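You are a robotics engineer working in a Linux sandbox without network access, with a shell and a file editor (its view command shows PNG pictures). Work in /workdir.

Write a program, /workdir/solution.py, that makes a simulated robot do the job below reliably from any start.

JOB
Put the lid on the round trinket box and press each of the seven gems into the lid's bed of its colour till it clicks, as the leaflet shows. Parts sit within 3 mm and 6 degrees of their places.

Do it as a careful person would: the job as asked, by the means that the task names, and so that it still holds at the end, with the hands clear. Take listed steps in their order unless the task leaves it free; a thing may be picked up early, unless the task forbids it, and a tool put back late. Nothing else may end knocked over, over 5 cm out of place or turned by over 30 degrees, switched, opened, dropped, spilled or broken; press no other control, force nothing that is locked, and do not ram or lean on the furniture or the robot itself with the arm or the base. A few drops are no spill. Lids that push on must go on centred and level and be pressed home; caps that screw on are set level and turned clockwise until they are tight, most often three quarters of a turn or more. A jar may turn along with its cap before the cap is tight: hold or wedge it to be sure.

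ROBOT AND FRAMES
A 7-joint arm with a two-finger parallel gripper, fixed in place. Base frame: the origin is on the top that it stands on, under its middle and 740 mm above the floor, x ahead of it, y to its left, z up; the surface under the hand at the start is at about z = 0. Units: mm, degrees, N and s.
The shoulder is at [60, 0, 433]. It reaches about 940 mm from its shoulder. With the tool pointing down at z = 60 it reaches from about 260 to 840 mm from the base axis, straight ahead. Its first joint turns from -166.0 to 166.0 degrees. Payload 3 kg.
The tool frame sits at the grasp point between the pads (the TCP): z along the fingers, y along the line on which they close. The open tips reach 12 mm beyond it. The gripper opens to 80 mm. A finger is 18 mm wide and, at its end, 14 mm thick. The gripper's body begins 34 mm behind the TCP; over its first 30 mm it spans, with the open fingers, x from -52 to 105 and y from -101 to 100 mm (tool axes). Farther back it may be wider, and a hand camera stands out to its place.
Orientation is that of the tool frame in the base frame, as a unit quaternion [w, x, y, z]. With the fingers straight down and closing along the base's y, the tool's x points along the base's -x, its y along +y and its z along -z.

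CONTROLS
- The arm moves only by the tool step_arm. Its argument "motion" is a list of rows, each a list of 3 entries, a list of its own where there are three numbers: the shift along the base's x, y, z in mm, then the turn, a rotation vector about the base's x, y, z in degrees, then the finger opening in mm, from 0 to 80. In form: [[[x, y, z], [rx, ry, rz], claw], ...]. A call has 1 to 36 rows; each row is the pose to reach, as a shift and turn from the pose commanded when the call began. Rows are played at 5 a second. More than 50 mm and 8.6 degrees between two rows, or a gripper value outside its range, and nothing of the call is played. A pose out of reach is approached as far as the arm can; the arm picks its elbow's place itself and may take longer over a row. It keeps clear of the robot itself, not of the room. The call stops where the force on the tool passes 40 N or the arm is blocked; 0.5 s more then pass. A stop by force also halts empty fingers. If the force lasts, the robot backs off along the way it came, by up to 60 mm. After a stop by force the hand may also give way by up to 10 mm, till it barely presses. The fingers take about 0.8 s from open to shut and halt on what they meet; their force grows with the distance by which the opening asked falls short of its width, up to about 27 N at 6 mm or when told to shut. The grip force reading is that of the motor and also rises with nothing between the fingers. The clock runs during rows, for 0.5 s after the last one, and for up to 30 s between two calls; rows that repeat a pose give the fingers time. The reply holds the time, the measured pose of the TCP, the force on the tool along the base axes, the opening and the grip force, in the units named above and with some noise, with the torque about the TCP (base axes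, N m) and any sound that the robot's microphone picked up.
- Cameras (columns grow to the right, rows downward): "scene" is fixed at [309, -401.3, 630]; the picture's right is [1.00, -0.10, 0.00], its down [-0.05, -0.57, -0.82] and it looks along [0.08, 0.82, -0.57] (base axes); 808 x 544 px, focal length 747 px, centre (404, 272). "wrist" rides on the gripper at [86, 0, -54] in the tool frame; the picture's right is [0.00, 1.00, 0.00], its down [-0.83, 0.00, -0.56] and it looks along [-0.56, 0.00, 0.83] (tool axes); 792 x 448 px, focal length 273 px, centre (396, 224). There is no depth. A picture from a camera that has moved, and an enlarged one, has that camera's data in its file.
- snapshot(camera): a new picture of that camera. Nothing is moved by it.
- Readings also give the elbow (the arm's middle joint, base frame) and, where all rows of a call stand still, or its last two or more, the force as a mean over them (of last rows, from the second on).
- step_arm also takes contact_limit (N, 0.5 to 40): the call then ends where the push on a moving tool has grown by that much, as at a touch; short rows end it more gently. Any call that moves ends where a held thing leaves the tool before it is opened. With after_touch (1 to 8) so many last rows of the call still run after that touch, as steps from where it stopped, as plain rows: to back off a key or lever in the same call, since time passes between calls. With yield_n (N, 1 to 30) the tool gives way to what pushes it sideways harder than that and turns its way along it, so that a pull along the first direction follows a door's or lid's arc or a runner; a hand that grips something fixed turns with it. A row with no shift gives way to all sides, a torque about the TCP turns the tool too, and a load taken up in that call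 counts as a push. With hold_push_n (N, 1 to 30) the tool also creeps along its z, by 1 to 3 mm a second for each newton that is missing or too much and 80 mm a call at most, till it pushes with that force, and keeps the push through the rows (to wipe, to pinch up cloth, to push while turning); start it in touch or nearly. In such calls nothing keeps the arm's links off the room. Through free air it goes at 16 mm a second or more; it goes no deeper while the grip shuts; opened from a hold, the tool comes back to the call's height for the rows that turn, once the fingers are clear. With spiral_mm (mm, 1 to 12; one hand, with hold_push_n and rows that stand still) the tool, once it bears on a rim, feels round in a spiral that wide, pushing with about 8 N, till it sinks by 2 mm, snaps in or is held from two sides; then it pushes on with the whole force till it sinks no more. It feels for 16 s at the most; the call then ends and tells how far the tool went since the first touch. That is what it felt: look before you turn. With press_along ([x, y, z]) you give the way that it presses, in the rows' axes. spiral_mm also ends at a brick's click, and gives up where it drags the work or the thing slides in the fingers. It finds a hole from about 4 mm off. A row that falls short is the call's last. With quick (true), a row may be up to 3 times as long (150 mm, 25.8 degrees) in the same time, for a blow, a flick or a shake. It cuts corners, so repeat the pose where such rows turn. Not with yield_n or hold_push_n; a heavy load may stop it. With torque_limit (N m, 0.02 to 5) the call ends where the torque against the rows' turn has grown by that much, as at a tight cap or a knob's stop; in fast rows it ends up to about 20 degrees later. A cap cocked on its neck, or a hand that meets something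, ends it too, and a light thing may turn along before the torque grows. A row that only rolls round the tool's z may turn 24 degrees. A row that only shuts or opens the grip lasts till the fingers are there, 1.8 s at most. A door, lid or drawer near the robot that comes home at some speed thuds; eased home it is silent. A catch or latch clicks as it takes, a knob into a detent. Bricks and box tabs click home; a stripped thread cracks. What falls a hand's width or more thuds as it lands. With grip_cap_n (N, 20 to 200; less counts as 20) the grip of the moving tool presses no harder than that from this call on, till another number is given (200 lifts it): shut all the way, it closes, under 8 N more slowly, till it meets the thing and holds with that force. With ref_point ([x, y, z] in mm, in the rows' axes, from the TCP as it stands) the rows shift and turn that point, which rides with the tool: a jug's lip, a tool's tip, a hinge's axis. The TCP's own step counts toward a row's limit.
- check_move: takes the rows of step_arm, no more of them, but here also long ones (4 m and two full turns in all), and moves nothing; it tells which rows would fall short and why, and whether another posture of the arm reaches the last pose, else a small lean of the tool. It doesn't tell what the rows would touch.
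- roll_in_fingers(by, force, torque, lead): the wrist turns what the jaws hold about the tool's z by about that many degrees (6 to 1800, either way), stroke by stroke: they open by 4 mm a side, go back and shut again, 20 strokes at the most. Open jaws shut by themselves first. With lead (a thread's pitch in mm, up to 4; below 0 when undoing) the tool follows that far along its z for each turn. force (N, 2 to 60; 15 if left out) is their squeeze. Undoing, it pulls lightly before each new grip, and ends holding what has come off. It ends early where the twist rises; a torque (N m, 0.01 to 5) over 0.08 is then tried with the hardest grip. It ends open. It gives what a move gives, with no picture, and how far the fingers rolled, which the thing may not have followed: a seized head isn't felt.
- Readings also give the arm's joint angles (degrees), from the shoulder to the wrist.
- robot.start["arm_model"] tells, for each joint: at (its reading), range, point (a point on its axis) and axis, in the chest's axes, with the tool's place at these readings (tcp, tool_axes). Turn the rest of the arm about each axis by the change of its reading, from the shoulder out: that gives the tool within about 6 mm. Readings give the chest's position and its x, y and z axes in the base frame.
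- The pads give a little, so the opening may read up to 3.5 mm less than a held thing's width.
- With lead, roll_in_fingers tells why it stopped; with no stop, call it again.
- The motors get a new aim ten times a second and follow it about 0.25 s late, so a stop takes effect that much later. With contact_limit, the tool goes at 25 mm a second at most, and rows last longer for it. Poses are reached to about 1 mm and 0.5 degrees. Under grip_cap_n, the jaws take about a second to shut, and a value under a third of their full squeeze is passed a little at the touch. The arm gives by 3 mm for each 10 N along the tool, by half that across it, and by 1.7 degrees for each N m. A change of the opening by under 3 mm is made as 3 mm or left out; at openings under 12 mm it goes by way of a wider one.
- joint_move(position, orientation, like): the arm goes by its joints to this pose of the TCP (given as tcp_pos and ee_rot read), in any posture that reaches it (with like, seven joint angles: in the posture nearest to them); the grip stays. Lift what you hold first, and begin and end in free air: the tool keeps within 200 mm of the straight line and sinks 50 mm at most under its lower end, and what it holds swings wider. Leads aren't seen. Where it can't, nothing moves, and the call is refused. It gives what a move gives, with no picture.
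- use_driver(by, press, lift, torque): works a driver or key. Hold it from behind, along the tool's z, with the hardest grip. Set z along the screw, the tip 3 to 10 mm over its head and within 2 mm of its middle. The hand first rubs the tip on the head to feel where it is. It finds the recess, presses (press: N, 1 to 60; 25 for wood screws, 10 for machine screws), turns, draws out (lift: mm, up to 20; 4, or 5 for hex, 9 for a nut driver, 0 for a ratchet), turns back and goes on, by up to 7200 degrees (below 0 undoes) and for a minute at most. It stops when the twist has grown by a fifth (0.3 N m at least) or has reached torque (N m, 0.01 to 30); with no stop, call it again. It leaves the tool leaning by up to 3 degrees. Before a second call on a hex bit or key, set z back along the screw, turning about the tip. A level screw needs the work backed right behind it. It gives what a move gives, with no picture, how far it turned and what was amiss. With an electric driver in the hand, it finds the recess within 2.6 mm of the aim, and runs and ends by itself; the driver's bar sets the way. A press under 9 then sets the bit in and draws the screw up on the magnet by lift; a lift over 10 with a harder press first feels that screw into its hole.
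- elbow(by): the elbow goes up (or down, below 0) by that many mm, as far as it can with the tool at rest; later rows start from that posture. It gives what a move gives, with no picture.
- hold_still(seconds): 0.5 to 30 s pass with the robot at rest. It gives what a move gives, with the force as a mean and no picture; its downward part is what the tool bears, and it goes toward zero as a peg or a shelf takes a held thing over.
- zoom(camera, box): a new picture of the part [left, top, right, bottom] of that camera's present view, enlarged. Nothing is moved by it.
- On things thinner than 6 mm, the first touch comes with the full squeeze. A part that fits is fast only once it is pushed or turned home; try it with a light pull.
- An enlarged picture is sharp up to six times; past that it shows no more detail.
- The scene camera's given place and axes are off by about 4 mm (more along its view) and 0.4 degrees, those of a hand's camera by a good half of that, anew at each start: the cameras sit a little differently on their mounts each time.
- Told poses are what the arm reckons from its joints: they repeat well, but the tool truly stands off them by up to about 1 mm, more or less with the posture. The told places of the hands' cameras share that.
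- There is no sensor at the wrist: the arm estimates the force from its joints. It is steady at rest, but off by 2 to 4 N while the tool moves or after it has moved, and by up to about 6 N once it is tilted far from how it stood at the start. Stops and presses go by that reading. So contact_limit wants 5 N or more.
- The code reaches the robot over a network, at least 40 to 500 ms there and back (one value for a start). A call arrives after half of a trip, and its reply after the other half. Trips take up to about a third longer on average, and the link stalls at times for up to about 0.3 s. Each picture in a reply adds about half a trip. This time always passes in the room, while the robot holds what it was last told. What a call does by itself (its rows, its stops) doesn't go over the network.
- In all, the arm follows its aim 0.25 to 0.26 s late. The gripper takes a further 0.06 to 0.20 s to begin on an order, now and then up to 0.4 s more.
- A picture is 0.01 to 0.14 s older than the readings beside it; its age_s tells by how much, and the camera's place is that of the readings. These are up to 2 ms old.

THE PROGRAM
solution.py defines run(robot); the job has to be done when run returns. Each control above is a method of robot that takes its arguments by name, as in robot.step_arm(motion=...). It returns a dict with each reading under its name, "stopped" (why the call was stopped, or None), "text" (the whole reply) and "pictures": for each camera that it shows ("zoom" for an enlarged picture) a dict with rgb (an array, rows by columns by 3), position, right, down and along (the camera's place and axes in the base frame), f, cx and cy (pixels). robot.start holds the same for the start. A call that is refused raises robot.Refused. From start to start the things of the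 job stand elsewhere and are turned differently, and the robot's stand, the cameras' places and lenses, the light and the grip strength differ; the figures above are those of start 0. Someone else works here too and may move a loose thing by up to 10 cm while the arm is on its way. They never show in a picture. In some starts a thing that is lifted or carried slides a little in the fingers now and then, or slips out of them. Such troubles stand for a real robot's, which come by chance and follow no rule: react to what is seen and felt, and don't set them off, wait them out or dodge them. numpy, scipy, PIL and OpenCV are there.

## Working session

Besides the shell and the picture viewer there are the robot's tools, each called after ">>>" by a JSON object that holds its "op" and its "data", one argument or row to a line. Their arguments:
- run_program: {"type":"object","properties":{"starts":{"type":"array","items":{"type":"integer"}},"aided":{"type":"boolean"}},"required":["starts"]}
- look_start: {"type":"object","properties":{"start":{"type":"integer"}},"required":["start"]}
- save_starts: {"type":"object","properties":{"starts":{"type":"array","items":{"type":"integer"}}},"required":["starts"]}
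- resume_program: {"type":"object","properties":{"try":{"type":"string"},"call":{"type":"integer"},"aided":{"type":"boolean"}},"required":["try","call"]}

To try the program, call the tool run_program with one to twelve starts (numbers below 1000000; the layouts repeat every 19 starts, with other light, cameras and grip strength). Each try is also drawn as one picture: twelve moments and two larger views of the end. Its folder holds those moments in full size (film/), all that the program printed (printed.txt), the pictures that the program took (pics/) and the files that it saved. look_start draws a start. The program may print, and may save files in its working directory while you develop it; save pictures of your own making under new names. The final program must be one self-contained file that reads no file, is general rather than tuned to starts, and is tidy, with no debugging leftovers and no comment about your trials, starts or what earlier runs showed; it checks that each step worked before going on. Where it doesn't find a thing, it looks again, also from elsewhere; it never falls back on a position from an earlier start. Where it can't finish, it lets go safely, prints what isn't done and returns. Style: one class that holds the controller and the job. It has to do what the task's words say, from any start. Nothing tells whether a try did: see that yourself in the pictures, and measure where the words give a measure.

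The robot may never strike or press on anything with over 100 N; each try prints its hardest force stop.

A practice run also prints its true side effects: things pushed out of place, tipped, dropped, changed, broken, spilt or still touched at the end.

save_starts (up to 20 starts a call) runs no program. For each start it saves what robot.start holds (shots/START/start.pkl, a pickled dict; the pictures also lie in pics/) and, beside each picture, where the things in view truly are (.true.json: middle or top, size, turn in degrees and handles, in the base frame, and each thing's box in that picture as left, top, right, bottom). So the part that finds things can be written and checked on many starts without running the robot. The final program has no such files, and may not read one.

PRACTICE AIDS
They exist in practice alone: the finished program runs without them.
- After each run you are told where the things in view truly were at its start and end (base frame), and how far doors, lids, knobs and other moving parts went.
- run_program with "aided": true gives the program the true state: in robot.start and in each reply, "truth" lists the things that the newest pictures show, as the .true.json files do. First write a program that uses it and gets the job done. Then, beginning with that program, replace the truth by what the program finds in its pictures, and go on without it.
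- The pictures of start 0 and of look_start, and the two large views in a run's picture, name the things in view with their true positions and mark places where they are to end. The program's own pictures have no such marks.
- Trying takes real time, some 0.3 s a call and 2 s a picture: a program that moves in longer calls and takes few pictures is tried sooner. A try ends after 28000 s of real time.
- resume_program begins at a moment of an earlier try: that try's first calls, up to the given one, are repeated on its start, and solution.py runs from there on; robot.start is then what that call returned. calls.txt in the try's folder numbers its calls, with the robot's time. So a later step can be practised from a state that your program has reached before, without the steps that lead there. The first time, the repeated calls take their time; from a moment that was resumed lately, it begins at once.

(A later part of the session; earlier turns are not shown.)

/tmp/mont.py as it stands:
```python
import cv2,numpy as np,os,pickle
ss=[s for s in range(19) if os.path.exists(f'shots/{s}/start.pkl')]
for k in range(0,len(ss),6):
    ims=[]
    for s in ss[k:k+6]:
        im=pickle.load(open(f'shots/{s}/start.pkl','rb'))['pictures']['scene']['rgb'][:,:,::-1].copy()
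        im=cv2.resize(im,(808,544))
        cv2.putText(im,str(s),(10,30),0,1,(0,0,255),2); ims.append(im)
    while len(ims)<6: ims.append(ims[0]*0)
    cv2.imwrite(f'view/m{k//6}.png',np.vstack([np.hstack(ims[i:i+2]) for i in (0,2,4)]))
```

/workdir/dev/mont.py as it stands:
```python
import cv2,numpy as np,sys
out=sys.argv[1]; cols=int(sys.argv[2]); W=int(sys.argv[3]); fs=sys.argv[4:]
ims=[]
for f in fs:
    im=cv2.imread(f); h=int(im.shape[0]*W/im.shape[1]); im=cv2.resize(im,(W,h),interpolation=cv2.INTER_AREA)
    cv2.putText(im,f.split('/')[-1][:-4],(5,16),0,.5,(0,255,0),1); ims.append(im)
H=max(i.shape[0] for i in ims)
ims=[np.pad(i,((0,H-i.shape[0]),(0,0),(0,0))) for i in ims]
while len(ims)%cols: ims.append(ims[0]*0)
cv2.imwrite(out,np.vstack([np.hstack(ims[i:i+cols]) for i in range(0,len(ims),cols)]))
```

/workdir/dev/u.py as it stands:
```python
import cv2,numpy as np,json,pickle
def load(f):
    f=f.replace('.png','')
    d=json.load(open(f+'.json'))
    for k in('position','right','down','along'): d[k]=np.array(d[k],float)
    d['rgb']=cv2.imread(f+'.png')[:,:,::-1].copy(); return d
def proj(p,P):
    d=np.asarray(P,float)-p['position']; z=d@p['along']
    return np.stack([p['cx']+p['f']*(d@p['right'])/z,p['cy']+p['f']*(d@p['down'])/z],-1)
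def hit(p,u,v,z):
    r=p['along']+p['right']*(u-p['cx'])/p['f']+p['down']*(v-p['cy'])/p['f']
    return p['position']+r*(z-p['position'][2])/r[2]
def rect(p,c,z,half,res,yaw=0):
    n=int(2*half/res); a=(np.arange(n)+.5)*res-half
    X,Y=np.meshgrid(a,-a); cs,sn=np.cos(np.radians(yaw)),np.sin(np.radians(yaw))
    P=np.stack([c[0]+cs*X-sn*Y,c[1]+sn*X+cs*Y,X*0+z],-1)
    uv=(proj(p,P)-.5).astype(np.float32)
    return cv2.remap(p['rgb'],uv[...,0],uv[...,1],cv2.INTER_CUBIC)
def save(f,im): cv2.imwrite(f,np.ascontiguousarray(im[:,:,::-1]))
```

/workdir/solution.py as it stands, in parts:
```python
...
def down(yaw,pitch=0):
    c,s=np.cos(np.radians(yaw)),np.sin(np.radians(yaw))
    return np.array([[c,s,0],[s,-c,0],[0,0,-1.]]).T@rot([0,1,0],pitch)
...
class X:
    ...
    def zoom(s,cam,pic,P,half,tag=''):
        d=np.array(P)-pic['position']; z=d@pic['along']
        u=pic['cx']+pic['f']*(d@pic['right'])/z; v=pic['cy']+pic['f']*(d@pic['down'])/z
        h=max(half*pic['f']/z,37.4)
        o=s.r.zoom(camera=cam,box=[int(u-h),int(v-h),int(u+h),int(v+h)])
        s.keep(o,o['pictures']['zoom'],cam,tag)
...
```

View /workdir/view/a.png

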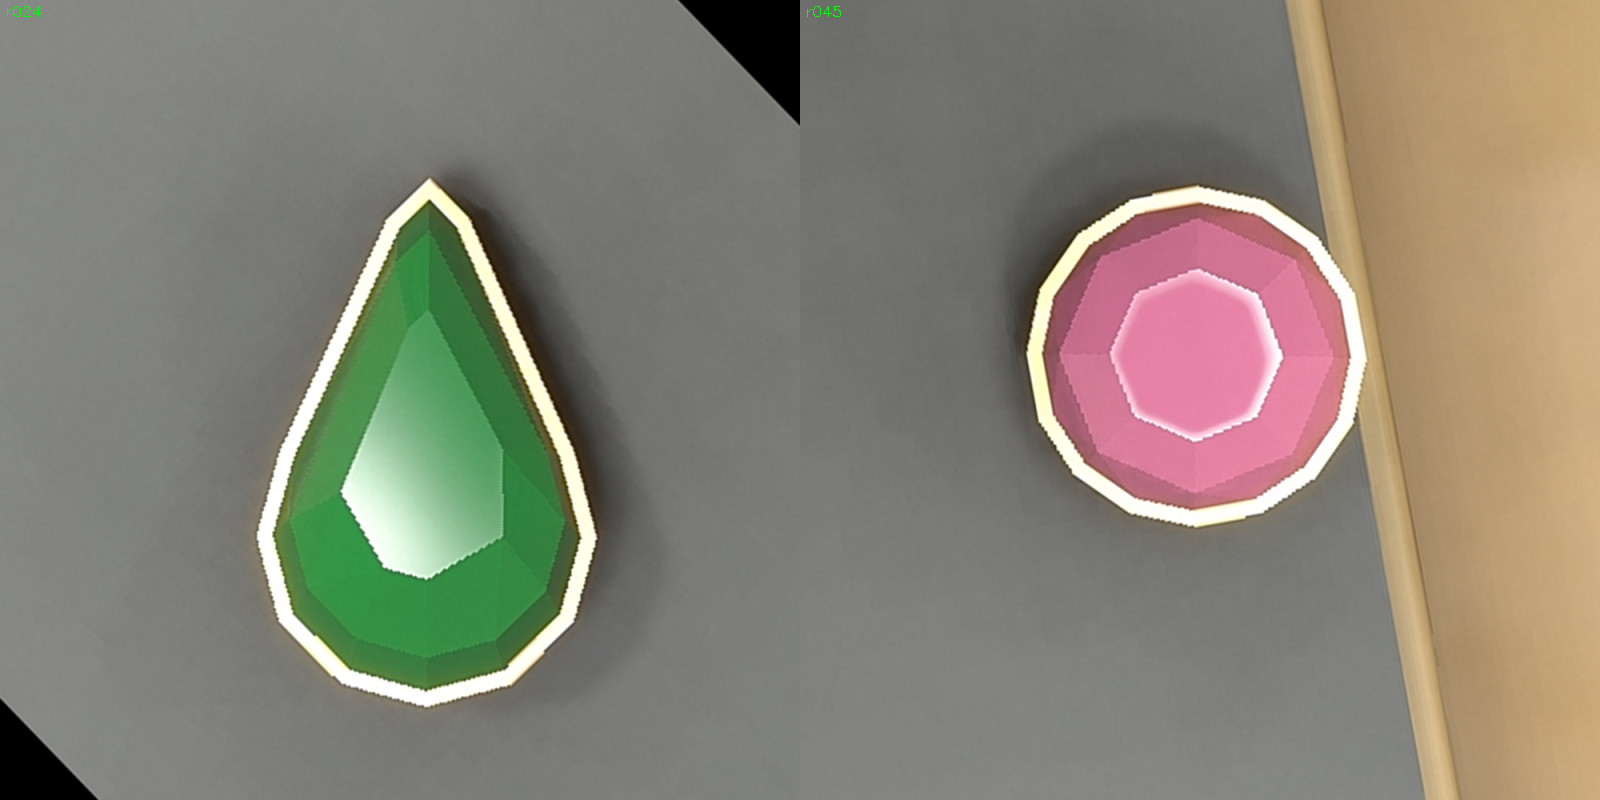

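```bash
cd /workdir; cat > /tmp/t.py <<'E'
import sys; sys.path.insert(0,'dev')
from u import *
def sc(s): return pickle.load(open(f'shots/{s}/start.pkl','rb'))['pictures']['scene']
p=sc(3)
c=np.array([459,-418]); y=np.radians(-91); R=np.array([[np.cos(y),np.sin(y)],[-np.sin(y),np.cos(y)]])
for u,v,z in[(478,17,265),(745,103,265),(629,334,0),(405,205,0),(710,274,0)]:
    P=hit(p,u,v,z); print(P.round(),(R@(P[:2]-c)).round())
ims=[]
for s in (2,10,14,7,6,27):
    p=sc(s); im=rect(p,(0,0),100,350,1)
    im=np.ascontiguousarray(im)
    for k in range(-300,301,100):
        cv2.line(im,(350+k,0),(350+k,700),(0,255,0),1); cv2.line(im,(0,350+k),(700,350+k),(0,255,0),1)
    ims.append(im)
save('view/a.png',np.vstack([np.hstack(ims[:3]),np.hstack(ims[3:])])[::1,::1])
E
python3 /tmp/t.py; python3 dev/mont.py view/a.png 1 1500 view/a.png
```

```text
[ 543. -185.  265.] [-234.   80.]
[ 541. -616.  265.] [197.  86.]
[ 383. -619.    0.] [202. -73.]
[ 384. -194.    0.] [-222.  -78.]
[ 577. -622.    0.] [202. 121.]
```

View /workdir/view/a.png

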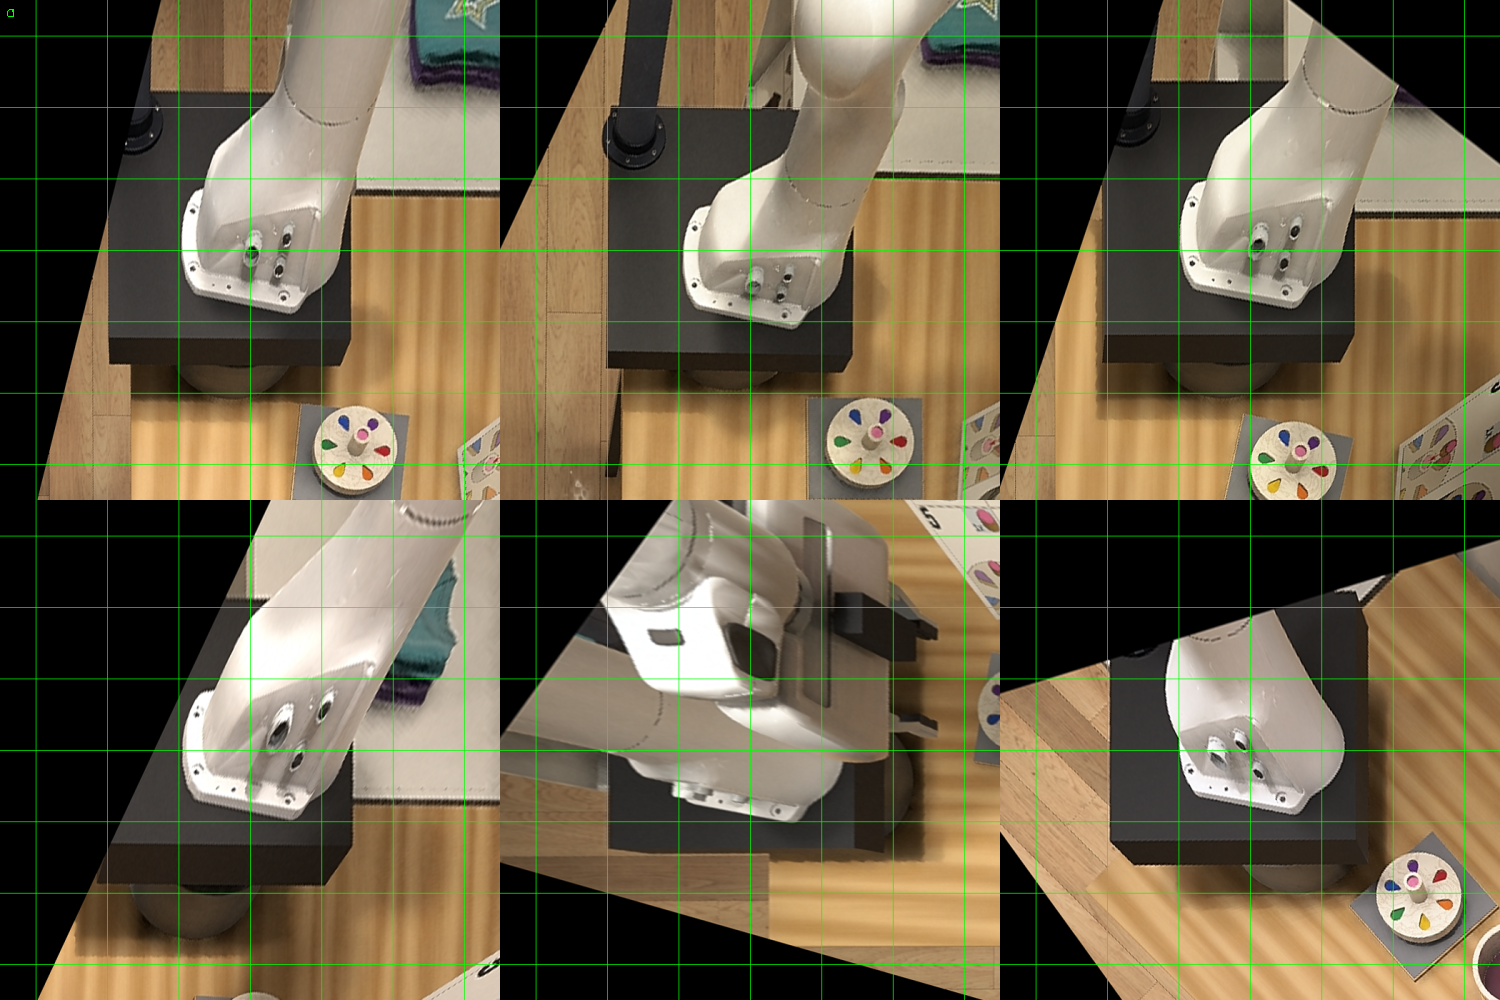

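```bash
cd /workdir; cat > dev/p0_head.py <<'E'
"""Put the lid on the trinket box and press the seven gems into their beds.

Poses are 4 x 4 matrices in the base frame; lengths are in mm and angles in degrees.
"""
import itertools

import cv2
import numpy as np
from scipy.optimize import least_squares
from scipy.spatial import ConvexHull
from scipy.spatial.transform import Rotation

UP = np.array([0.0, 0.0, 1.0])


def unit(v):
    v = np.asarray(v, float)
    return v / np.maximum(np.linalg.norm(v, axis=-1, keepdims=True), 1e-9)


def wrap(angle):
    return (angle + 180.0) % 360.0 - 180.0


def bearing(v):
    return np.degrees(np.arctan2(v[..., 1], v[..., 0]))


def heading(angle):
    a = np.radians(angle)
    return np.stack([np.cos(a), np.sin(a), np.zeros_like(a)], -1)


def angle_between(a, b):
    return np.degrees(np.arccos(np.clip((unit(a) * unit(b)).sum(-1), -1, 1)))


def turn(rotvec):
    return Rotation.from_rotvec(rotvec, degrees=True).as_matrix()


def rotvec_of(matrix):
    return Rotation.from_matrix(matrix[..., :3, :3]).as_rotvec(degrees=True)


def swing(a, b):
    """Rotation vector of the shortest turn from direction a to direction b."""
    return unit(np.cross(a, b)) * angle_between(a, b)[..., None]


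def pose(position=(0, 0, 0), rotation=np.eye(3)):
    position, rotation = np.asarray(position, float), np.asarray(rotation)[..., :3, :3]
    out = np.zeros(np.broadcast_shapes(position.shape[:-1], rotation.shape[:-2]) + (4, 4))
    out[..., :3, :3], out[..., :3, 3], out[..., 3, 3] = rotation, position, 1.0
    return out


def level_pose(x, y, z, yaw):
    return pose([x, y, z], turn(UP * yaw))


def shifted(frame, shift):
    return pose(frame[..., :3, 3] + shift, frame)


def nudged(frame, step):
    """The frame shifted by step[:3] and turned about its own origin by step[3:]."""
    return pose(frame[:3, 3] + step[:3], turn(step[3:]) @ frame[:3, :3])


def apply(frame, points):
    return np.asarray(points, float) @ np.swapaxes(frame[..., :3, :3], -1, -2) + (
        frame[..., None, :3, 3] if frame.ndim > 2 else frame[:3, 3])


def inverse(frame):
    return np.linalg.inv(frame)


def tool_axes(yaw, pitch=0.0, roll=0.0):
    """Fingers down and the hand camera toward yaw; a positive pitch lifts the camera."""
    angles = np.stack(np.broadcast_arrays(yaw, -np.asarray(pitch), 180.0 + np.asarray(roll)), -1)
    return Rotation.from_euler("ZYX", angles, degrees=True).as_matrix()


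def grid(*axes):
    return np.stack(np.meshgrid(*axes, indexing="ij"), -1).reshape(-1, len(axes)).astype(float)


def ring(radius, z, count, phase=0.0):
    return radius * heading(phase + np.arange(count) * 360.0 / count) + UP * z


def at_height(outline, z):
    return np.c_[outline[:, :2], np.full(len(outline), float(z))]


def along_edges(starts, ends, spacing):
    """Points spread along line segments, with the segments' directions."""
    counts = np.maximum(1, np.round(np.linalg.norm(ends - starts, axis=1) / spacing)).astype(int)
    index = np.repeat(np.arange(len(starts)), counts)
    share = np.concatenate([(np.arange(n) + 0.5) / n for n in counts])[:, None]
    return starts[index] + share * (ends - starts)[index], unit(ends - starts)[index]


def along_outline(outline, spacing):
    return along_edges(outline, np.roll(outline, -1, 0), spacing)


# The robot: shoulder axis, stand, and the hand as boxes (low corner, high corner) in the tool frame.
SHOULDER = np.array([60.0, 0.0, 433.0])
STAND = np.array([[-200, -130, 70], [146, 214, 100]], float)
FINGER_BOXES = np.array([[[-9, 0, -6], [9, 14, 12]], [[-10.5, 5, -34], [10.5, 27, -6]]], float)
BODY_BOXES = np.array([[[-32, -103, -126], [32, 103, -34]], [[68, -17, -80], [105, 17, -34]],
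                       [[32, -10, -100], [90, 10, -60]], [[-80, -80, -280], [80, 80, -105]]], float)
TWIST_LIMIT = 148.0
WRIST_REACH = (205.0, 712.0)

BOARD = np.array([[80, 90, 6], [-80, 90, 6], [-80, -90, 6], [80, -90, 6]], float)
LEAFLET = np.array([[-210, -96, 0], [210, -96, 0], [210, 62, 265], [-210, 62, 265]], float)

E
cat > dev/p1_motion.py <<'E'

class Halt(Exception):
    pass


class JewelBox:
    def __init__(self, robot):
        self.robot = robot
        self.opening = 80.0
        self.obstacles = {}
        self.board = None
        self.take_reading(robot.start)
        told = self.told_camera(robot.start["pictures"]["wrist"])
        model = robot.start["arm_model"]
        self.told_mount = inverse(pose(self.tool[:3, 3], np.array(model["tool_axes"]).T)) @ told
        self.mount_error = np.eye(4)
        stand = grid(np.linspace(*STAND[:, 0], 24), np.linspace(*STAND[:, 1], 24), STAND[:, 2])
        column = np.vstack([ring(85, z, 24) for z in range(110, 500, 25)]) + SHOULDER * [1, 1, 0]
        self.obstacles["robot"] = (np.vstack([stand, column]), 8.0)

    # ---------------------------------------------------------------- arm

    def take_reading(self, reply):
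        self.reading = reply
        w, x, y, z = reply["ee_rot"]
        self.tool = pose(reply["tcp_pos"], Rotation.from_quat([x, y, z, w]).as_matrix())
        return reply

    def rows_to(self, poses, start):
        return [[(p[:3, 3] - start[:3, 3]).tolist(), rotvec_of(p @ inverse(start)).tolist(), self.opening]
                for p in poses]

    def play(self, poses, rest=1, **options):
        """Run through closely spaced poses; False if the arm stopped on the way."""
        start = self.tool
        poses = list(poses)
        while poses:
            count = 21 if len(poses) > 21 else len(poses)
            part, poses = poses[:count], poses[count:]
            rows = self.rows_to(part + part[-1:] * (0 if poses else rest), start)
            if self.take_reading(self.robot.step_arm(motion=rows, **options))["stopped"]:
                return False
            start = part[-1]
        return True

    def line(self, start, goal, step):
        shift, spin = goal[:3, 3] - start[:3, 3], rotvec_of(goal @ inverse(start))
        count = int(max(1, np.ceil(np.linalg.norm(shift) / step), np.ceil(np.linalg.norm(spin) / 6)))
        return [nudged(start, np.r_[shift, spin] * i / count) for i in range(1, count + 1)]

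    def move(self, goal, step=25.0, rest=1, **options):
        return self.play(self.line(self.tool, goal, step), rest, **options)

    @staticmethod
    def polar(frame):
        """Azimuth and radius about the shoulder, height, wrist twist and lean of tool poses."""
        offset = frame[..., :3, 3] - SHOULDER
        lean = swing(-UP, frame[..., :3, 2])
        upright = np.einsum("...ji,...j->...i", turn(lean), frame[..., :3, 0])
        azimuth = bearing(offset)
        return np.stack([azimuth, np.hypot(offset[..., 0], offset[..., 1]), frame[..., 2, 3],
                         wrap(bearing(upright) - azimuth - 225.0), lean[..., 0], lean[..., 1]], -1)

    def arc(self, start, goal, step):
        """Poses round the shoulder that never turn the wrist through its dead angle."""
        a, b = self.polar(start), self.polar(goal)
        d = b - a
        length = np.linalg.norm([np.radians(d[0]) * max(a[1], b[1]), d[1], d[2]])
        count = int(max(1, np.ceil(length / step), np.ceil(np.linalg.norm([d[0] + d[3], d[4], d[5]]) / 7.5)))
        q = a + d * np.linspace(0, 1, count + 1)[1:, None]
        places = SHOULDER * [1, 1, 0] + heading(q[:, 0]) * q[:, 1:2] + UP * q[:, 2:3]
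        return list(pose(places, turn(np.c_[q[:, 4:], np.zeros(count)]) @ tool_axes(q[:, 0] + q[:, 3] + 225.0)))

    def reachable(self, frames):
        axis = frames[..., :3, 2]
        flange = frames[..., :3, 3] - 207.0 * axis - SHOULDER
        outward = unit(flange * [1, 1, 0])
        wrist = flange - 88.0 * unit(outward - axis * (outward * axis).sum(-1, keepdims=True))
        span = np.linalg.norm(wrist, axis=-1)
        return (span > WRIST_REACH[0]) & (span < WRIST_REACH[1]) & (np.abs(self.polar(frames)[..., 3]) < TWIST_LIMIT)

    def clearance(self, frames, opening, ignore=(), load=None):
        """Room left between the hand (and a box it carries) and everything known, for each pose."""
        frames = np.asarray(frames)
        right = FINGER_BOXES + [0, opening / 2, 0]
        left = np.sort(right * [1, -1, 1], axis=1)
        boxes = np.concatenate([right, left, BODY_BOXES] + ([] if load is None else [load[None]]))
        extra = np.zeros(len(boxes))
        extra[4:8] = 4.0
        corners = np.array([list(itertools.product(*box.T)) for box in boxes])
        world = apply(frames, corners.reshape(-1, 3))
        room = (world[..., 2] - self.ground(world) - np.repeat(extra, 8)).min(1)
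        known = [v for name, v in self.obstacles.items() if name not in ignore]
        points = np.vstack([p for p, _ in known])
        margins = np.concatenate([np.full(len(p), m) for p, m in known])
        near = np.all((points > world.min((0, 1)) - 40) & (points < world.max((0, 1)) + 40), 1)
        if near.any():
            points, margins = points[near].astype(np.float32), margins[near].astype(np.float32)
            for first in range(0, len(frames), 64):
                local = apply(inverse(frames[first:first + 64]).astype(np.float32), points).astype(np.float32)
                for box, more in zip(boxes.astype(np.float32), extra):
                    out = np.abs(local - box.mean(0)) - (box[1] - box[0]) / 2
                    gap = np.sqrt((np.maximum(out, 0) ** 2).sum(-1)) + np.minimum(out.max(-1), 0)
                    room[first:first + 64] = np.minimum(room[first:first + 64], (gap - margins).min(1) - more)
        return room

    def ground(self, points):
        """Height of the table or the gem board under the points."""
        if self.board is None:
            return np.zeros(np.shape(points)[:-1])
        local = (np.asarray(points) - self.board[:3, 3]) @ self.board[:3, :3]
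        return np.where(np.all(np.abs(local[..., :2]) < BOARD[0, :2] + 1, -1), BOARD[0, 2], 0.0)

    def route(self, goal, load=None):
        """The lowest clear way to the goal: up, across and down."""
        step = 45.0 if load is None else 25.0
        ends = self.clearance([self.tool, goal], self.opening, load=load)
        need = min(8.0, ends.min() - 0.5)
        top = max(self.tool[2, 3], goal[2, 3])
        for height in [None] + list(np.arange(top, 440, 20)):
            stops = [self.tool, goal]
            if height is not None:
                stops[1:1] = [shifted(p, UP * (height - p[2, 3])) for p in stops if height - p[2, 3] > 1]
            legs = list(zip(stops, stops[1:]))
            dense = np.array([p for a, b in legs for p in self.arc(a, b, 12.0)])
            if self.clearance(dense, self.opening, load=load).min() >= need:
                return [p for a, b in legs for p in self.arc(a, b, step)]
        return None

    def travel(self, goal, load=None, rest=2):
        """Go to a pose in free air; False if there is no way or the arm did not get there."""
        way = self.route(goal, load)
        if way is None:
            return False
        self.play(way, rest)
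        return (np.linalg.norm(self.tool[:3, 3] - goal[:3, 3]) < 4
                and np.linalg.norm(rotvec_of(goal @ inverse(self.tool))) < 2)

    # ---------------------------------------------------------------- cameras

    @staticmethod
    def told_camera(picture):
        axes = np.array([picture["right"], picture["down"], picture["along"]], float).T
        return pose(picture["position"], Rotation.from_matrix(axes).as_matrix())

    def view_of(self, picture, on_hand):
        told = self.told_camera(picture)
        return {"rgb": np.asarray(picture["rgb"]), "told": told, "f": picture["f"],
                "centre": np.array([picture["cx"], picture["cy"]]) - 0.5,
                "camera": told @ self.mount_error if on_hand else told,
                "tool": told @ inverse(self.told_mount) if on_hand else None}

    def snapshot(self, camera):
        return self.view_of(self.robot.snapshot(camera=camera)["pictures"][camera], camera == "wrist")

    def hand_pixels(self, tools, points):
        """Where points would lie in the hand camera's plain picture, and how far off they are."""
        lens = self.robot.start["pictures"]["wrist"]
        local = apply(inverse(tools @ self.told_mount @ self.mount_error), points)
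        return local[..., :2] / local[..., 2:] * lens["f"] + [lens["cx"], lens["cy"]], local[..., 2]

    def close_up(self, points):
        """An enlarged hand camera picture that holds the points."""
        size = np.array(self.robot.start["pictures"]["wrist"]["rgb"].shape[1::-1])
        pixels, _ = self.hand_pixels(self.tool, points)
        half = size / 2 * np.clip((np.ptp(pixels, axis=0) / size).max(), 1 / 6, 1)
        middle = np.clip((pixels.min(0) + pixels.max(0)) / 2, half, size - half)
        box = np.round(np.r_[middle - half, middle + half]).astype(int).tolist()
        return self.view_of(self.robot.zoom(camera="wrist", box=box)["pictures"]["zoom"], True)

    def look(self, target, radius, azimuth, elevation, distance):
        """A close-up of a ball round the target from about the given side, or None."""
        q = grid([0, 20, -20, 40, -40], [0, 12, 24], [0, 25, -25, 50, -50], [0, 15, -12, 30], [1, 1.3])
        side, rise = azimuth + q[:, 0], np.radians(np.minimum(elevation + q[:, 1], 80))[:, None]
        eyes = target + distance * q[:, 4:] * (heading(side) * np.cos(rise) + UP * np.sin(rise))
        axes = tool_axes(side + q[:, 2], q[:, 3])
        tools = pose(eyes - axes @ self.told_mount[:3, 3], axes)
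        ball = target + radius * np.vstack([ring(1, 0, 8), UP * min(1, 25 / radius), -UP * min(1, 25 / radius)])
        pixels, _ = self.hand_pixels(tools, ball)
        height, width = self.robot.start["pictures"]["wrist"]["rgb"].shape[:2]
        aside = np.abs(pixels[..., 0] - width / 2)
        seen = ((aside < width / 2 - 10) & (pixels[..., 1] > 8) & (pixels[..., 1] < height - 20)
                & ((pixels[..., 1] < 0.65 * height) | (aside < 0.12 * width))).all(1)
        twist = np.abs(self.polar(tools)[:, 3] - self.polar(self.tool)[3])
        cost = np.abs(q[:, :4]) @ [1, 1.5, 0.3, 0.6] + 60 * q[:, 4] + 0.2 * twist
        order = [i for i in np.argsort(cost) if seen[i]]
        order = np.array(order, int)[self.reachable(tools[order])] if order else []
        tries = 0
        for first in range(0, len(order), 16):
            some = tools[order[first:first + 16]]
            for tool in some[self.clearance(some, self.opening) > 12]:
                if self.travel(tool):
                    return self.close_up(ball)
                tries += 1
                if tries == 3:
                    return None
        return None
E
cat > dev/x_collect.py <<'E'

import pickle, time
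def set_truth(j, truth):
    T={t['name']:t for t in truth}
    for n,t in T.items():
        c=np.array(t['centre']); F=level_pose(c[0],c[1],0,t.get('yaw',0))
        if 'leaflet' in n:
            u=grid(np.linspace(0,1,29),np.linspace(0,1,22))
            j.obstacles['leaflet']=(apply(F,LEAFLET[0]+u[:,:1]*(LEAFLET[1]-LEAFLET[0])+u[:,1:]*(LEAFLET[3]-LEAFLET[0])),12.)
        elif n=='gem board': j.board=F
        elif n=='round trinket box': j.obstacles['box']=(apply(F,np.vstack([ring(66,z,48) for z in(15,30,50)]+[ring(r,50,24) for r in (20,40)])),3.)
        elif n=='trinket box lid': j.obstacles['lid']=(apply(level_pose(*c,0),np.vstack([ring(66,0,48),ring(40,0,24),ring(13,19,12)])),3.)
        elif n.endswith('gem'): j.obstacles[n]=(c[None],15.)
    return T
def run(robot):
    j=JewelBox(robot); log=[]
    def keep(v,tag):
        if v is None: print('no view',tag); return
        v=dict(v,tag=tag,joints=j.reading['joint angles']); v['png']=cv2.imencode('.png',v.pop('rgb'))[1].tobytes(); log.append(v)
    t0=time.time()
    sc=j.view_of(robot.start['pictures']['scene'],False)
    c=sc['camera']; mid=c[:3,3]-c[:3,2]*c[2,3]/c[2,2]
    print('mid',mid.round())
    j.move(shifted(j.tool,UP*(400-j.tool[2,3])),45)
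    az=bearing(mid-SHOULDER); r=np.clip(np.linalg.norm((mid-SHOULDER)[:2]),380,600)
    for da,tw in((-14,-45),(14,45)):
        p=SHOULDER*[1,1,0]+heading(az+da)*r+UP*400
        ok=j.travel(pose(p,tool_axes(az+225+tw,25)))
        print(ok,j.reading['joint angles'])
        keep(j.snapshot('wrist'),'over')
        for x0,y0 in ((66,0),(330,0),(66,150),(330,150)):
            keep(j.view_of(robot.zoom(camera='wrist',box=[x0,y0,x0+396,y0+224])['pictures']['zoom'],True),'tile')
        o=robot.snapshot(camera='scene'); keep(j.view_of(o['pictures']['scene'],False),'scene')
    truth=robot.snapshot(camera='wrist')['truth']
    T=set_truth(j,o['truth']+truth)
    lid=np.array(T['trinket box lid']['centre']); box=np.array(T['round trinket box']['centre'])+UP*25
    az=bearing(box-SHOULDER)
    for a in (100,190,270,350): keep(j.look(box,72,az+a,62,230),'box'); print(j.reading['joint angles'])
    az=bearing(lid-SHOULDER)
    for a in (350,290,100): keep(j.look(lid,72,az+a,62,230),'lid'); print(j.reading['joint angles'])
    for k,(n,t) in enumerate(T.items()):
        if not n.endswith('gem'): continue
        g=np.array(t['centre']); az=bearing(g-SHOULDER)
        for a in (110,225,340)[::(1 if k%2 else -1)]:
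            keep(j.look(g,24,az+a,52,160),n)
    print('real',time.time()-t0)
    pickle.dump(dict(views=log,truth=T,truth_end=robot.snapshot(camera='scene')['truth'],mount=j.told_mount),open('log.pkl','wb'))
E
cat dev/p0_head.py dev/p1_motion.py dev/x_collect.py > solution.py; python3 -c "
import sys; sys.path.insert(0,'.')
from solution import *
print(tool_axes(180).round(2), tool_axes(180,34).round(2))
class R: start=pickle.load(open('shots/3/start.pkl','rb'))
j=JewelBox(R); print(j.told_mount.round(4), j.polar(j.tool))
print(np.array(j.arc(j.tool,j.tool,10)).round(3))
for s in (0,1,2,5,6,10):
  R.start=pickle.load(open(f'shots/{s}/start.pkl','rb')); j=JewelBox(R); print(j.told_mount[:3,3].round(2),rotvec_of(j.told_mount).round(3))
"
```

```text
[[-1.  0.  0.]
 [ 0.  1.  0.]
 [ 0.  0. -1.]] [[-0.83  0.   -0.56]
 [ 0.    1.    0.  ]
 [ 0.56  0.   -0.83]]
[[ 8.00000e-04 -8.27000e-01 -5.62200e-01  8.54159e+01]
 [ 1.00000e+00  8.00000e-04  3.00000e-04  1.36300e-01]
 [ 2.00000e-04 -5.62200e-01  8.27000e-01 -5.32743e+01]
 [ 0.00000e+00  0.00000e+00  0.00000e+00  1.00000e+00]] [-113.3546894   409.66446026  305.2          68.3546894     0.
   -0.        ]
[[[  -1.    -0.    -0.  -102.4]
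  [  -0.     1.     0.  -376.1]
  [   0.     0.    -1.   305.2]
  [   0.     0.     0.     1. ]]]
[ 8.617e+01 -7.000e-02 -5.339e+01] [-26.766 -26.777  87.07 ]
[ 85.8    0.49 -53.79] [-26.682 -26.771  86.964]
[ 85.78  -0.18 -53.43] [-26.742 -26.755  87.051]
[ 8.569e+01 -8.000e-02 -5.352e+01] [-26.896 -26.853  86.942]
[ 85.61   0.19 -53.59] [-26.867 -26.817  87.082]
[ 85.14  -0.24 -53.6 ] [-26.875 -26.846  87.017]
```

>>> {"op": "run_program", "data": {
  "starts": [0,10,13],
  "aided": true
}}

```text
start 0: the program ran to its end; ended at 118 s after 75 calls; force stops 0; side effects: none; picture: runs/006_start0/film.png
truly, at the start (base frame, mm): round trinket box middle [364.0, 350.0, 25.0], turned 45.0 degrees; trinket box lid middle [208.0, 197.0, 26.0], turned 50.0 degrees; red teardrop gem middle [375.0, 476.0, 9.0], turned 2.0 degrees; orange teardrop gem middle [554.0, 481.0, 14.0], turned 164.0 degrees; yellow teardrop gem middle [527.0, 528.0, 14.0], turned 165.0 degrees; green teardrop gem middle [440.0, 456.0, 14.0], turned 138.0 degrees; blue teardrop gem middle [543.0, 419.0, 14.0], turned -180.0 degrees; purple teardrop gem middle [386.0, 528.0, 8.0], turned 45.0 degrees; round pink gem middle [468.0, 612.0, 9.0], turned 42.0 degrees; gem board middle [491.0, 492.0, 3.0], turned 45.0 degrees
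truly, at the end (base frame, mm): round trinket box middle [364.0, 350.0, 25.0], turned 45.0 degrees; trinket box lid middle [208.0, 197.0, 26.0], turned 50.0 degrees; red teardrop gem middle [375.0, 476.0, 9.0], turned 2.0 degrees; orange teardrop gem middle [554.0, 481.0, 14.0], turned 164.0 degrees; yellow teardrop gem middle [527.0, 528.0, 14.0], turned 165.0 degrees; green teardrop gem middle [440.0, 456.0, 14.0], turned 138.0 degrees; blue teardrop gem middle [543.0, 419.0, 14.0], turned -180.0 degrees; purple teardrop gem middle [386.0, 528.0, 8.0], turned 45.0 degrees; round pink gem middle [468.0, 612.0, 9.0], turned 42.0 degrees; gem board middle [491.0, 492.0, 3.0], turned 45.0 degrees; pink t-shirt middle [494.0, 865.0, 26.0], its own corners (two of the hem, then the upper outer ends) [[486.0, 883.0, 1.0], [470.0, 818.0, 1.0], [460.0, 777.0, 5.0], [499.0, 964.0, 1.0]], the middle of its top edge [413.0, 783.0, 1.0], 24% lying open; jewelled box leaflet middle [142.0, 511.0, 133.0], turned 40.0 degrees
mid [396. 502.   0.]
True [34.2, 27.3, 12.5, 83.2, -9.7, 94.8, -8.0]
True [49.2, 18.0, 31.3, 102.0, -33.2, 76.3, -54.4]
[39.8, 11.7, 11.0, 145.1, -5.9, 23.2, 86.9]
[23.4, 10.3, 23.3, 148.3, -11.4, 22.7, -2.1]
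[8.9, 15.1, 34.5, 143.4, -19.9, 25.7, -78.5]
[-0.8, 21.5, 45.6, 138.9, -31.7, 29.5, -148.1]
[3.6, -16.4, 58.2, 171.9, 33.1, 33.3, -193.9]
[-23.3, -8.2, 86.8, 171.9, 44.2, 11.8, -118.2]
[-15.2, -30.2, 100.0, 164.6, 73.8, 31.1, -8.1]
real 61.16357612609863

start 10: the program ran to its end; ended at 116 s after 75 calls; force stops 0; side effects: none; picture: runs/006_start10/film.png
truly, at the start (base frame, mm): round trinket box middle [219.0, -381.0, 25.0], turned -92.0 degrees; trinket box lid middle [208.0, -200.0, 26.0], turned -89.0 degrees; red teardrop gem middle [148.0, -673.0, 14.0], turned -25.0 degrees; orange teardrop gem middle [91.0, -625.0, 9.0], turned -97.0 degrees; yellow teardrop gem middle [151.0, -552.0, 14.0], turned 120.0 degrees; green teardrop gem middle [282.0, -519.0, 14.0], turned 70.0 degrees; blue teardrop gem middle [150.0, -596.0, 14.0], turned 15.0 degrees; purple teardrop gem middle [228.0, -638.0, 14.0], turned -71.0 degrees; round pink gem middle [101.0, -554.0, 10.0], turned 89.0 degrees; jewelled box leaflet middle [442.0, -370.0, 133.0], turned -93.0 degrees; lid board middle [208.0, -200.0, 3.0], turned -89.0 degrees; gem board middle [200.0, -595.0, 3.0], turned -90.0 degrees
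truly, at the end (base frame, mm): trinket box lid middle [208.0, -200.0, 26.0], turned -89.0 degrees; red teardrop gem middle [148.0, -673.0, 14.0], turned -25.0 degrees; orange teardrop gem middle [91.0, -625.0, 9.0], turned -97.0 degrees; yellow teardrop gem middle [151.0, -552.0, 14.0], turned 120.0 degrees; green teardrop gem middle [282.0, -519.0, 14.0], turned 70.0 degrees; blue teardrop gem middle [150.0, -596.0, 14.0], turned 15.0 degrees; purple teardrop gem middle [228.0, -638.0, 14.0], turned -71.0 degrees; round pink gem middle [101.0, -554.0, 10.0], turned 89.0 degrees; gem board middle [200.0, -595.0, 3.0], turned -90.0 degrees; jewelled box leaflet middle [442.0, -370.0, 133.0], turned -93.0 degrees; lid board middle [208.0, -200.0, 3.0], turned -89.0 degrees
mid [ 204. -367.    0.]
True [-60.7, -9.7, -18.7, 131.2, -7.5, 82.8, -7.2]
True [-42.7, -18.8, -2.3, 143.1, -25.0, 68.3, -54.1]
[-57.6, 5.6, -6.3, 154.5, 1.9, 19.8, 81.7]
[-64.6, 3.3, -3.0, 157.7, 0.5, 19.2, -10.8]
[-78.8, 6.2, 7.7, 153.6, -2.5, 20.4, -91.3]
[-84.7, 9.1, 15.6, 149.6, -6.5, 21.7, -165.9]
[-76.2, -10.8, 25.2, 172.8, 14.6, 29.5, -181.5]
[-96.7, -2.5, 44.1, 173.9, 12.8, 7.9, -97.0]
[-96.3, -0.2, 55.0, 171.4, 1.2, 8.4, 40.9]
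real 60.60446071624756

start 13: the program ran to its end; ended at 141 s after 75 calls; force stops 0; side effects: none; picture: runs/006_start13/film.png
truly, at the start (base frame, mm): round trinket box middle [190.0, -355.0, 25.0], turned -90.0 degrees; trinket box lid middle [205.0, -156.0, 26.0], turned -96.0 degrees; red teardrop gem middle [141.0, -585.0, 14.0], turned 58.0 degrees; orange teardrop gem middle [96.0, -506.0, 8.0], turned -118.0 degrees; yellow teardrop gem middle [262.0, -585.0, 14.0], turned 24.0 degrees; green teardrop gem middle [143.0, -635.0, 11.0], turned 162.0 degrees; blue teardrop gem middle [169.0, -512.0, 14.0], turned 126.0 degrees; purple teardrop gem middle [284.0, -481.0, 14.0], turned -147.0 degrees; round pink gem middle [237.0, -502.0, 14.0], turned -84.0 degrees; gem board middle [200.0, -545.0, 3.0], turned -90.0 degrees; lid board middle [205.0, -156.0, 3.0], turned -96.0 degrees
truly, at the end (base frame, mm): round trinket box middle [190.0, -355.0, 25.0], turned -90.0 degrees; trinket box lid middle [205.0, -156.0, 26.0], turned -96.0 degrees; red teardrop gem middle [141.0, -585.0, 14.0], turned 58.0 degrees; orange teardrop gem middle [96.0, -506.0, 8.0], turned -118.0 degrees; yellow teardrop gem middle [262.0, -585.0, 14.0], turned 24.0 degrees; green teardrop gem middle [143.0, -635.0, 11.0], turned 162.0 degrees; blue teardrop gem middle [169.0, -512.0, 14.0], turned 126.0 degrees; purple teardrop gem middle [284.0, -481.0, 14.0], turned -147.0 degrees; round pink gem middle [237.0, -502.0, 14.0], turned -84.0 degrees; gem board middle [200.0, -545.0, 3.0], turned -90.0 degrees; jewelled box leaflet middle [466.0, -384.0, 133.0], turned -97.0 degrees; lid board middle [205.0, -156.0, 3.0], turned -96.0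 degrees; pink t-shirt middle [463.0, -811.0, 26.0], its own corners (two of the hem, then the upper outer ends) [[480.0, -818.0, 1.0], [446.0, -760.0, 1.0], [424.0, -724.0, 5.0], [529.0, -884.0, 1.0]], the middle of its top edge [462.0, -696.0, 1.0], 24% lying open
mid [ 212. -352.    0.]
True [-93.5, -11.3, 14.7, 133.1, -2.7, 82.4, -11.9]
True [-71.3, -23.4, 27.2, 145.7, -14.3, 65.0, -62.9]
[-103.1, 1.8, 35.9, 160.5, -4.1, 18.2, 86.2]
[-100.5, -1.2, 30.6, 164.2, 2.4, 16.7, -12.4]
[-99.3, 2.2, 25.3, 159.9, -3.3, 18.1, -90.9]
[-107.1, 5.6, 34.5, 155.9, -9.1, 19.9, -164.3]
[-80.3, -30.8, 38.1, 171.8, 27.3, 48.9, -191.7]
[-120.8, -5.4, 78.1, 172.4, 32.3, 10.5, -87.7]
[-115.0, -22.1, 96.2, 168.7, 68.8, 23.5, 11.7]
real 67.88566398620605
```

```bash
cd /workdir; cat >> dev/u.py <<'E'
def log(run):
    d=pickle.load(open(f'/workdir/runs/{run}/log.pkl','rb'))
    for v in d['views']: v['rgb']=cv2.imdecode(np.frombuffer(v.pop('png'),np.uint8),1)
    return d
def sheet(f,ims,cols,W,labels=None):
    out=[]
    for k,im in enumerate(ims):
        if im.ndim==2: im=np.dstack([im]*3)
        if im.dtype!=np.uint8: im=np.clip(im*255,0,255).astype(np.uint8)
        im=cv2.resize(im,(W,int(im.shape[0]*W/im.shape[1])),interpolation=cv2.INTER_AREA)
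        if labels: cv2.putText(im,str(labels[k]),(3,13),0,.45,(0,255,0),1)
        out.append(im)
    H=max(i.shape[0] for i in out); out=[np.pad(i,((0,H-i.shape[0]),(0,0),(0,0))) for i in out]
    while len(out)%cols: out.append(out[0]*0)
    save(f,np.vstack([np.hstack(out[i:i+cols]) for i in range(0,len(out),cols)]))
E
python3 -c "
import sys; sys.path.insert(0,'dev')
from u import *
d=log('006_start10'); V=d['views']
sheet('view/a.png',[v['rgb'] for v in V[:19]],4,450,[v['tag'] for v in V])
ims=[v['rgb'][:,172:620] for v in V[19:]]; d=log('006_start0'); ims+=[v['rgb'][:,172:620] for v in d['views'][19:]]
sheet('view/b.png',ims,9,200)
"; ls -la runs/006_start10; df -h /workdir | tail -1
```

```text
total 17028
drwxr-xr-x 4 agent agent     4096 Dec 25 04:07 .
drwxr-xr-x 8 agent agent     4096 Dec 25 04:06 ..
-rw-r--r-- 1 agent agent     1268 Jan  1  1970 calls.txt
drwxr-xr-x 2 agent agent     4096 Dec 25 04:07 film
-rw-r--r-- 1 agent agent  1602839 Jan  1  1970 film.png
-rw-r--r-- 1 agent agent 15783880 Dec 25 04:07 log.pkl
drwxr-xr-x 2 agent agent     4096 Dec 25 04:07 pics
-rw-r--r-- 1 agent agent      464 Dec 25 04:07 printed.txt
-rw-r--r-- 1 agent agent    17274 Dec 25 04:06 solution.py
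/dev/vda        252G  1.6G   80G   2% /
```

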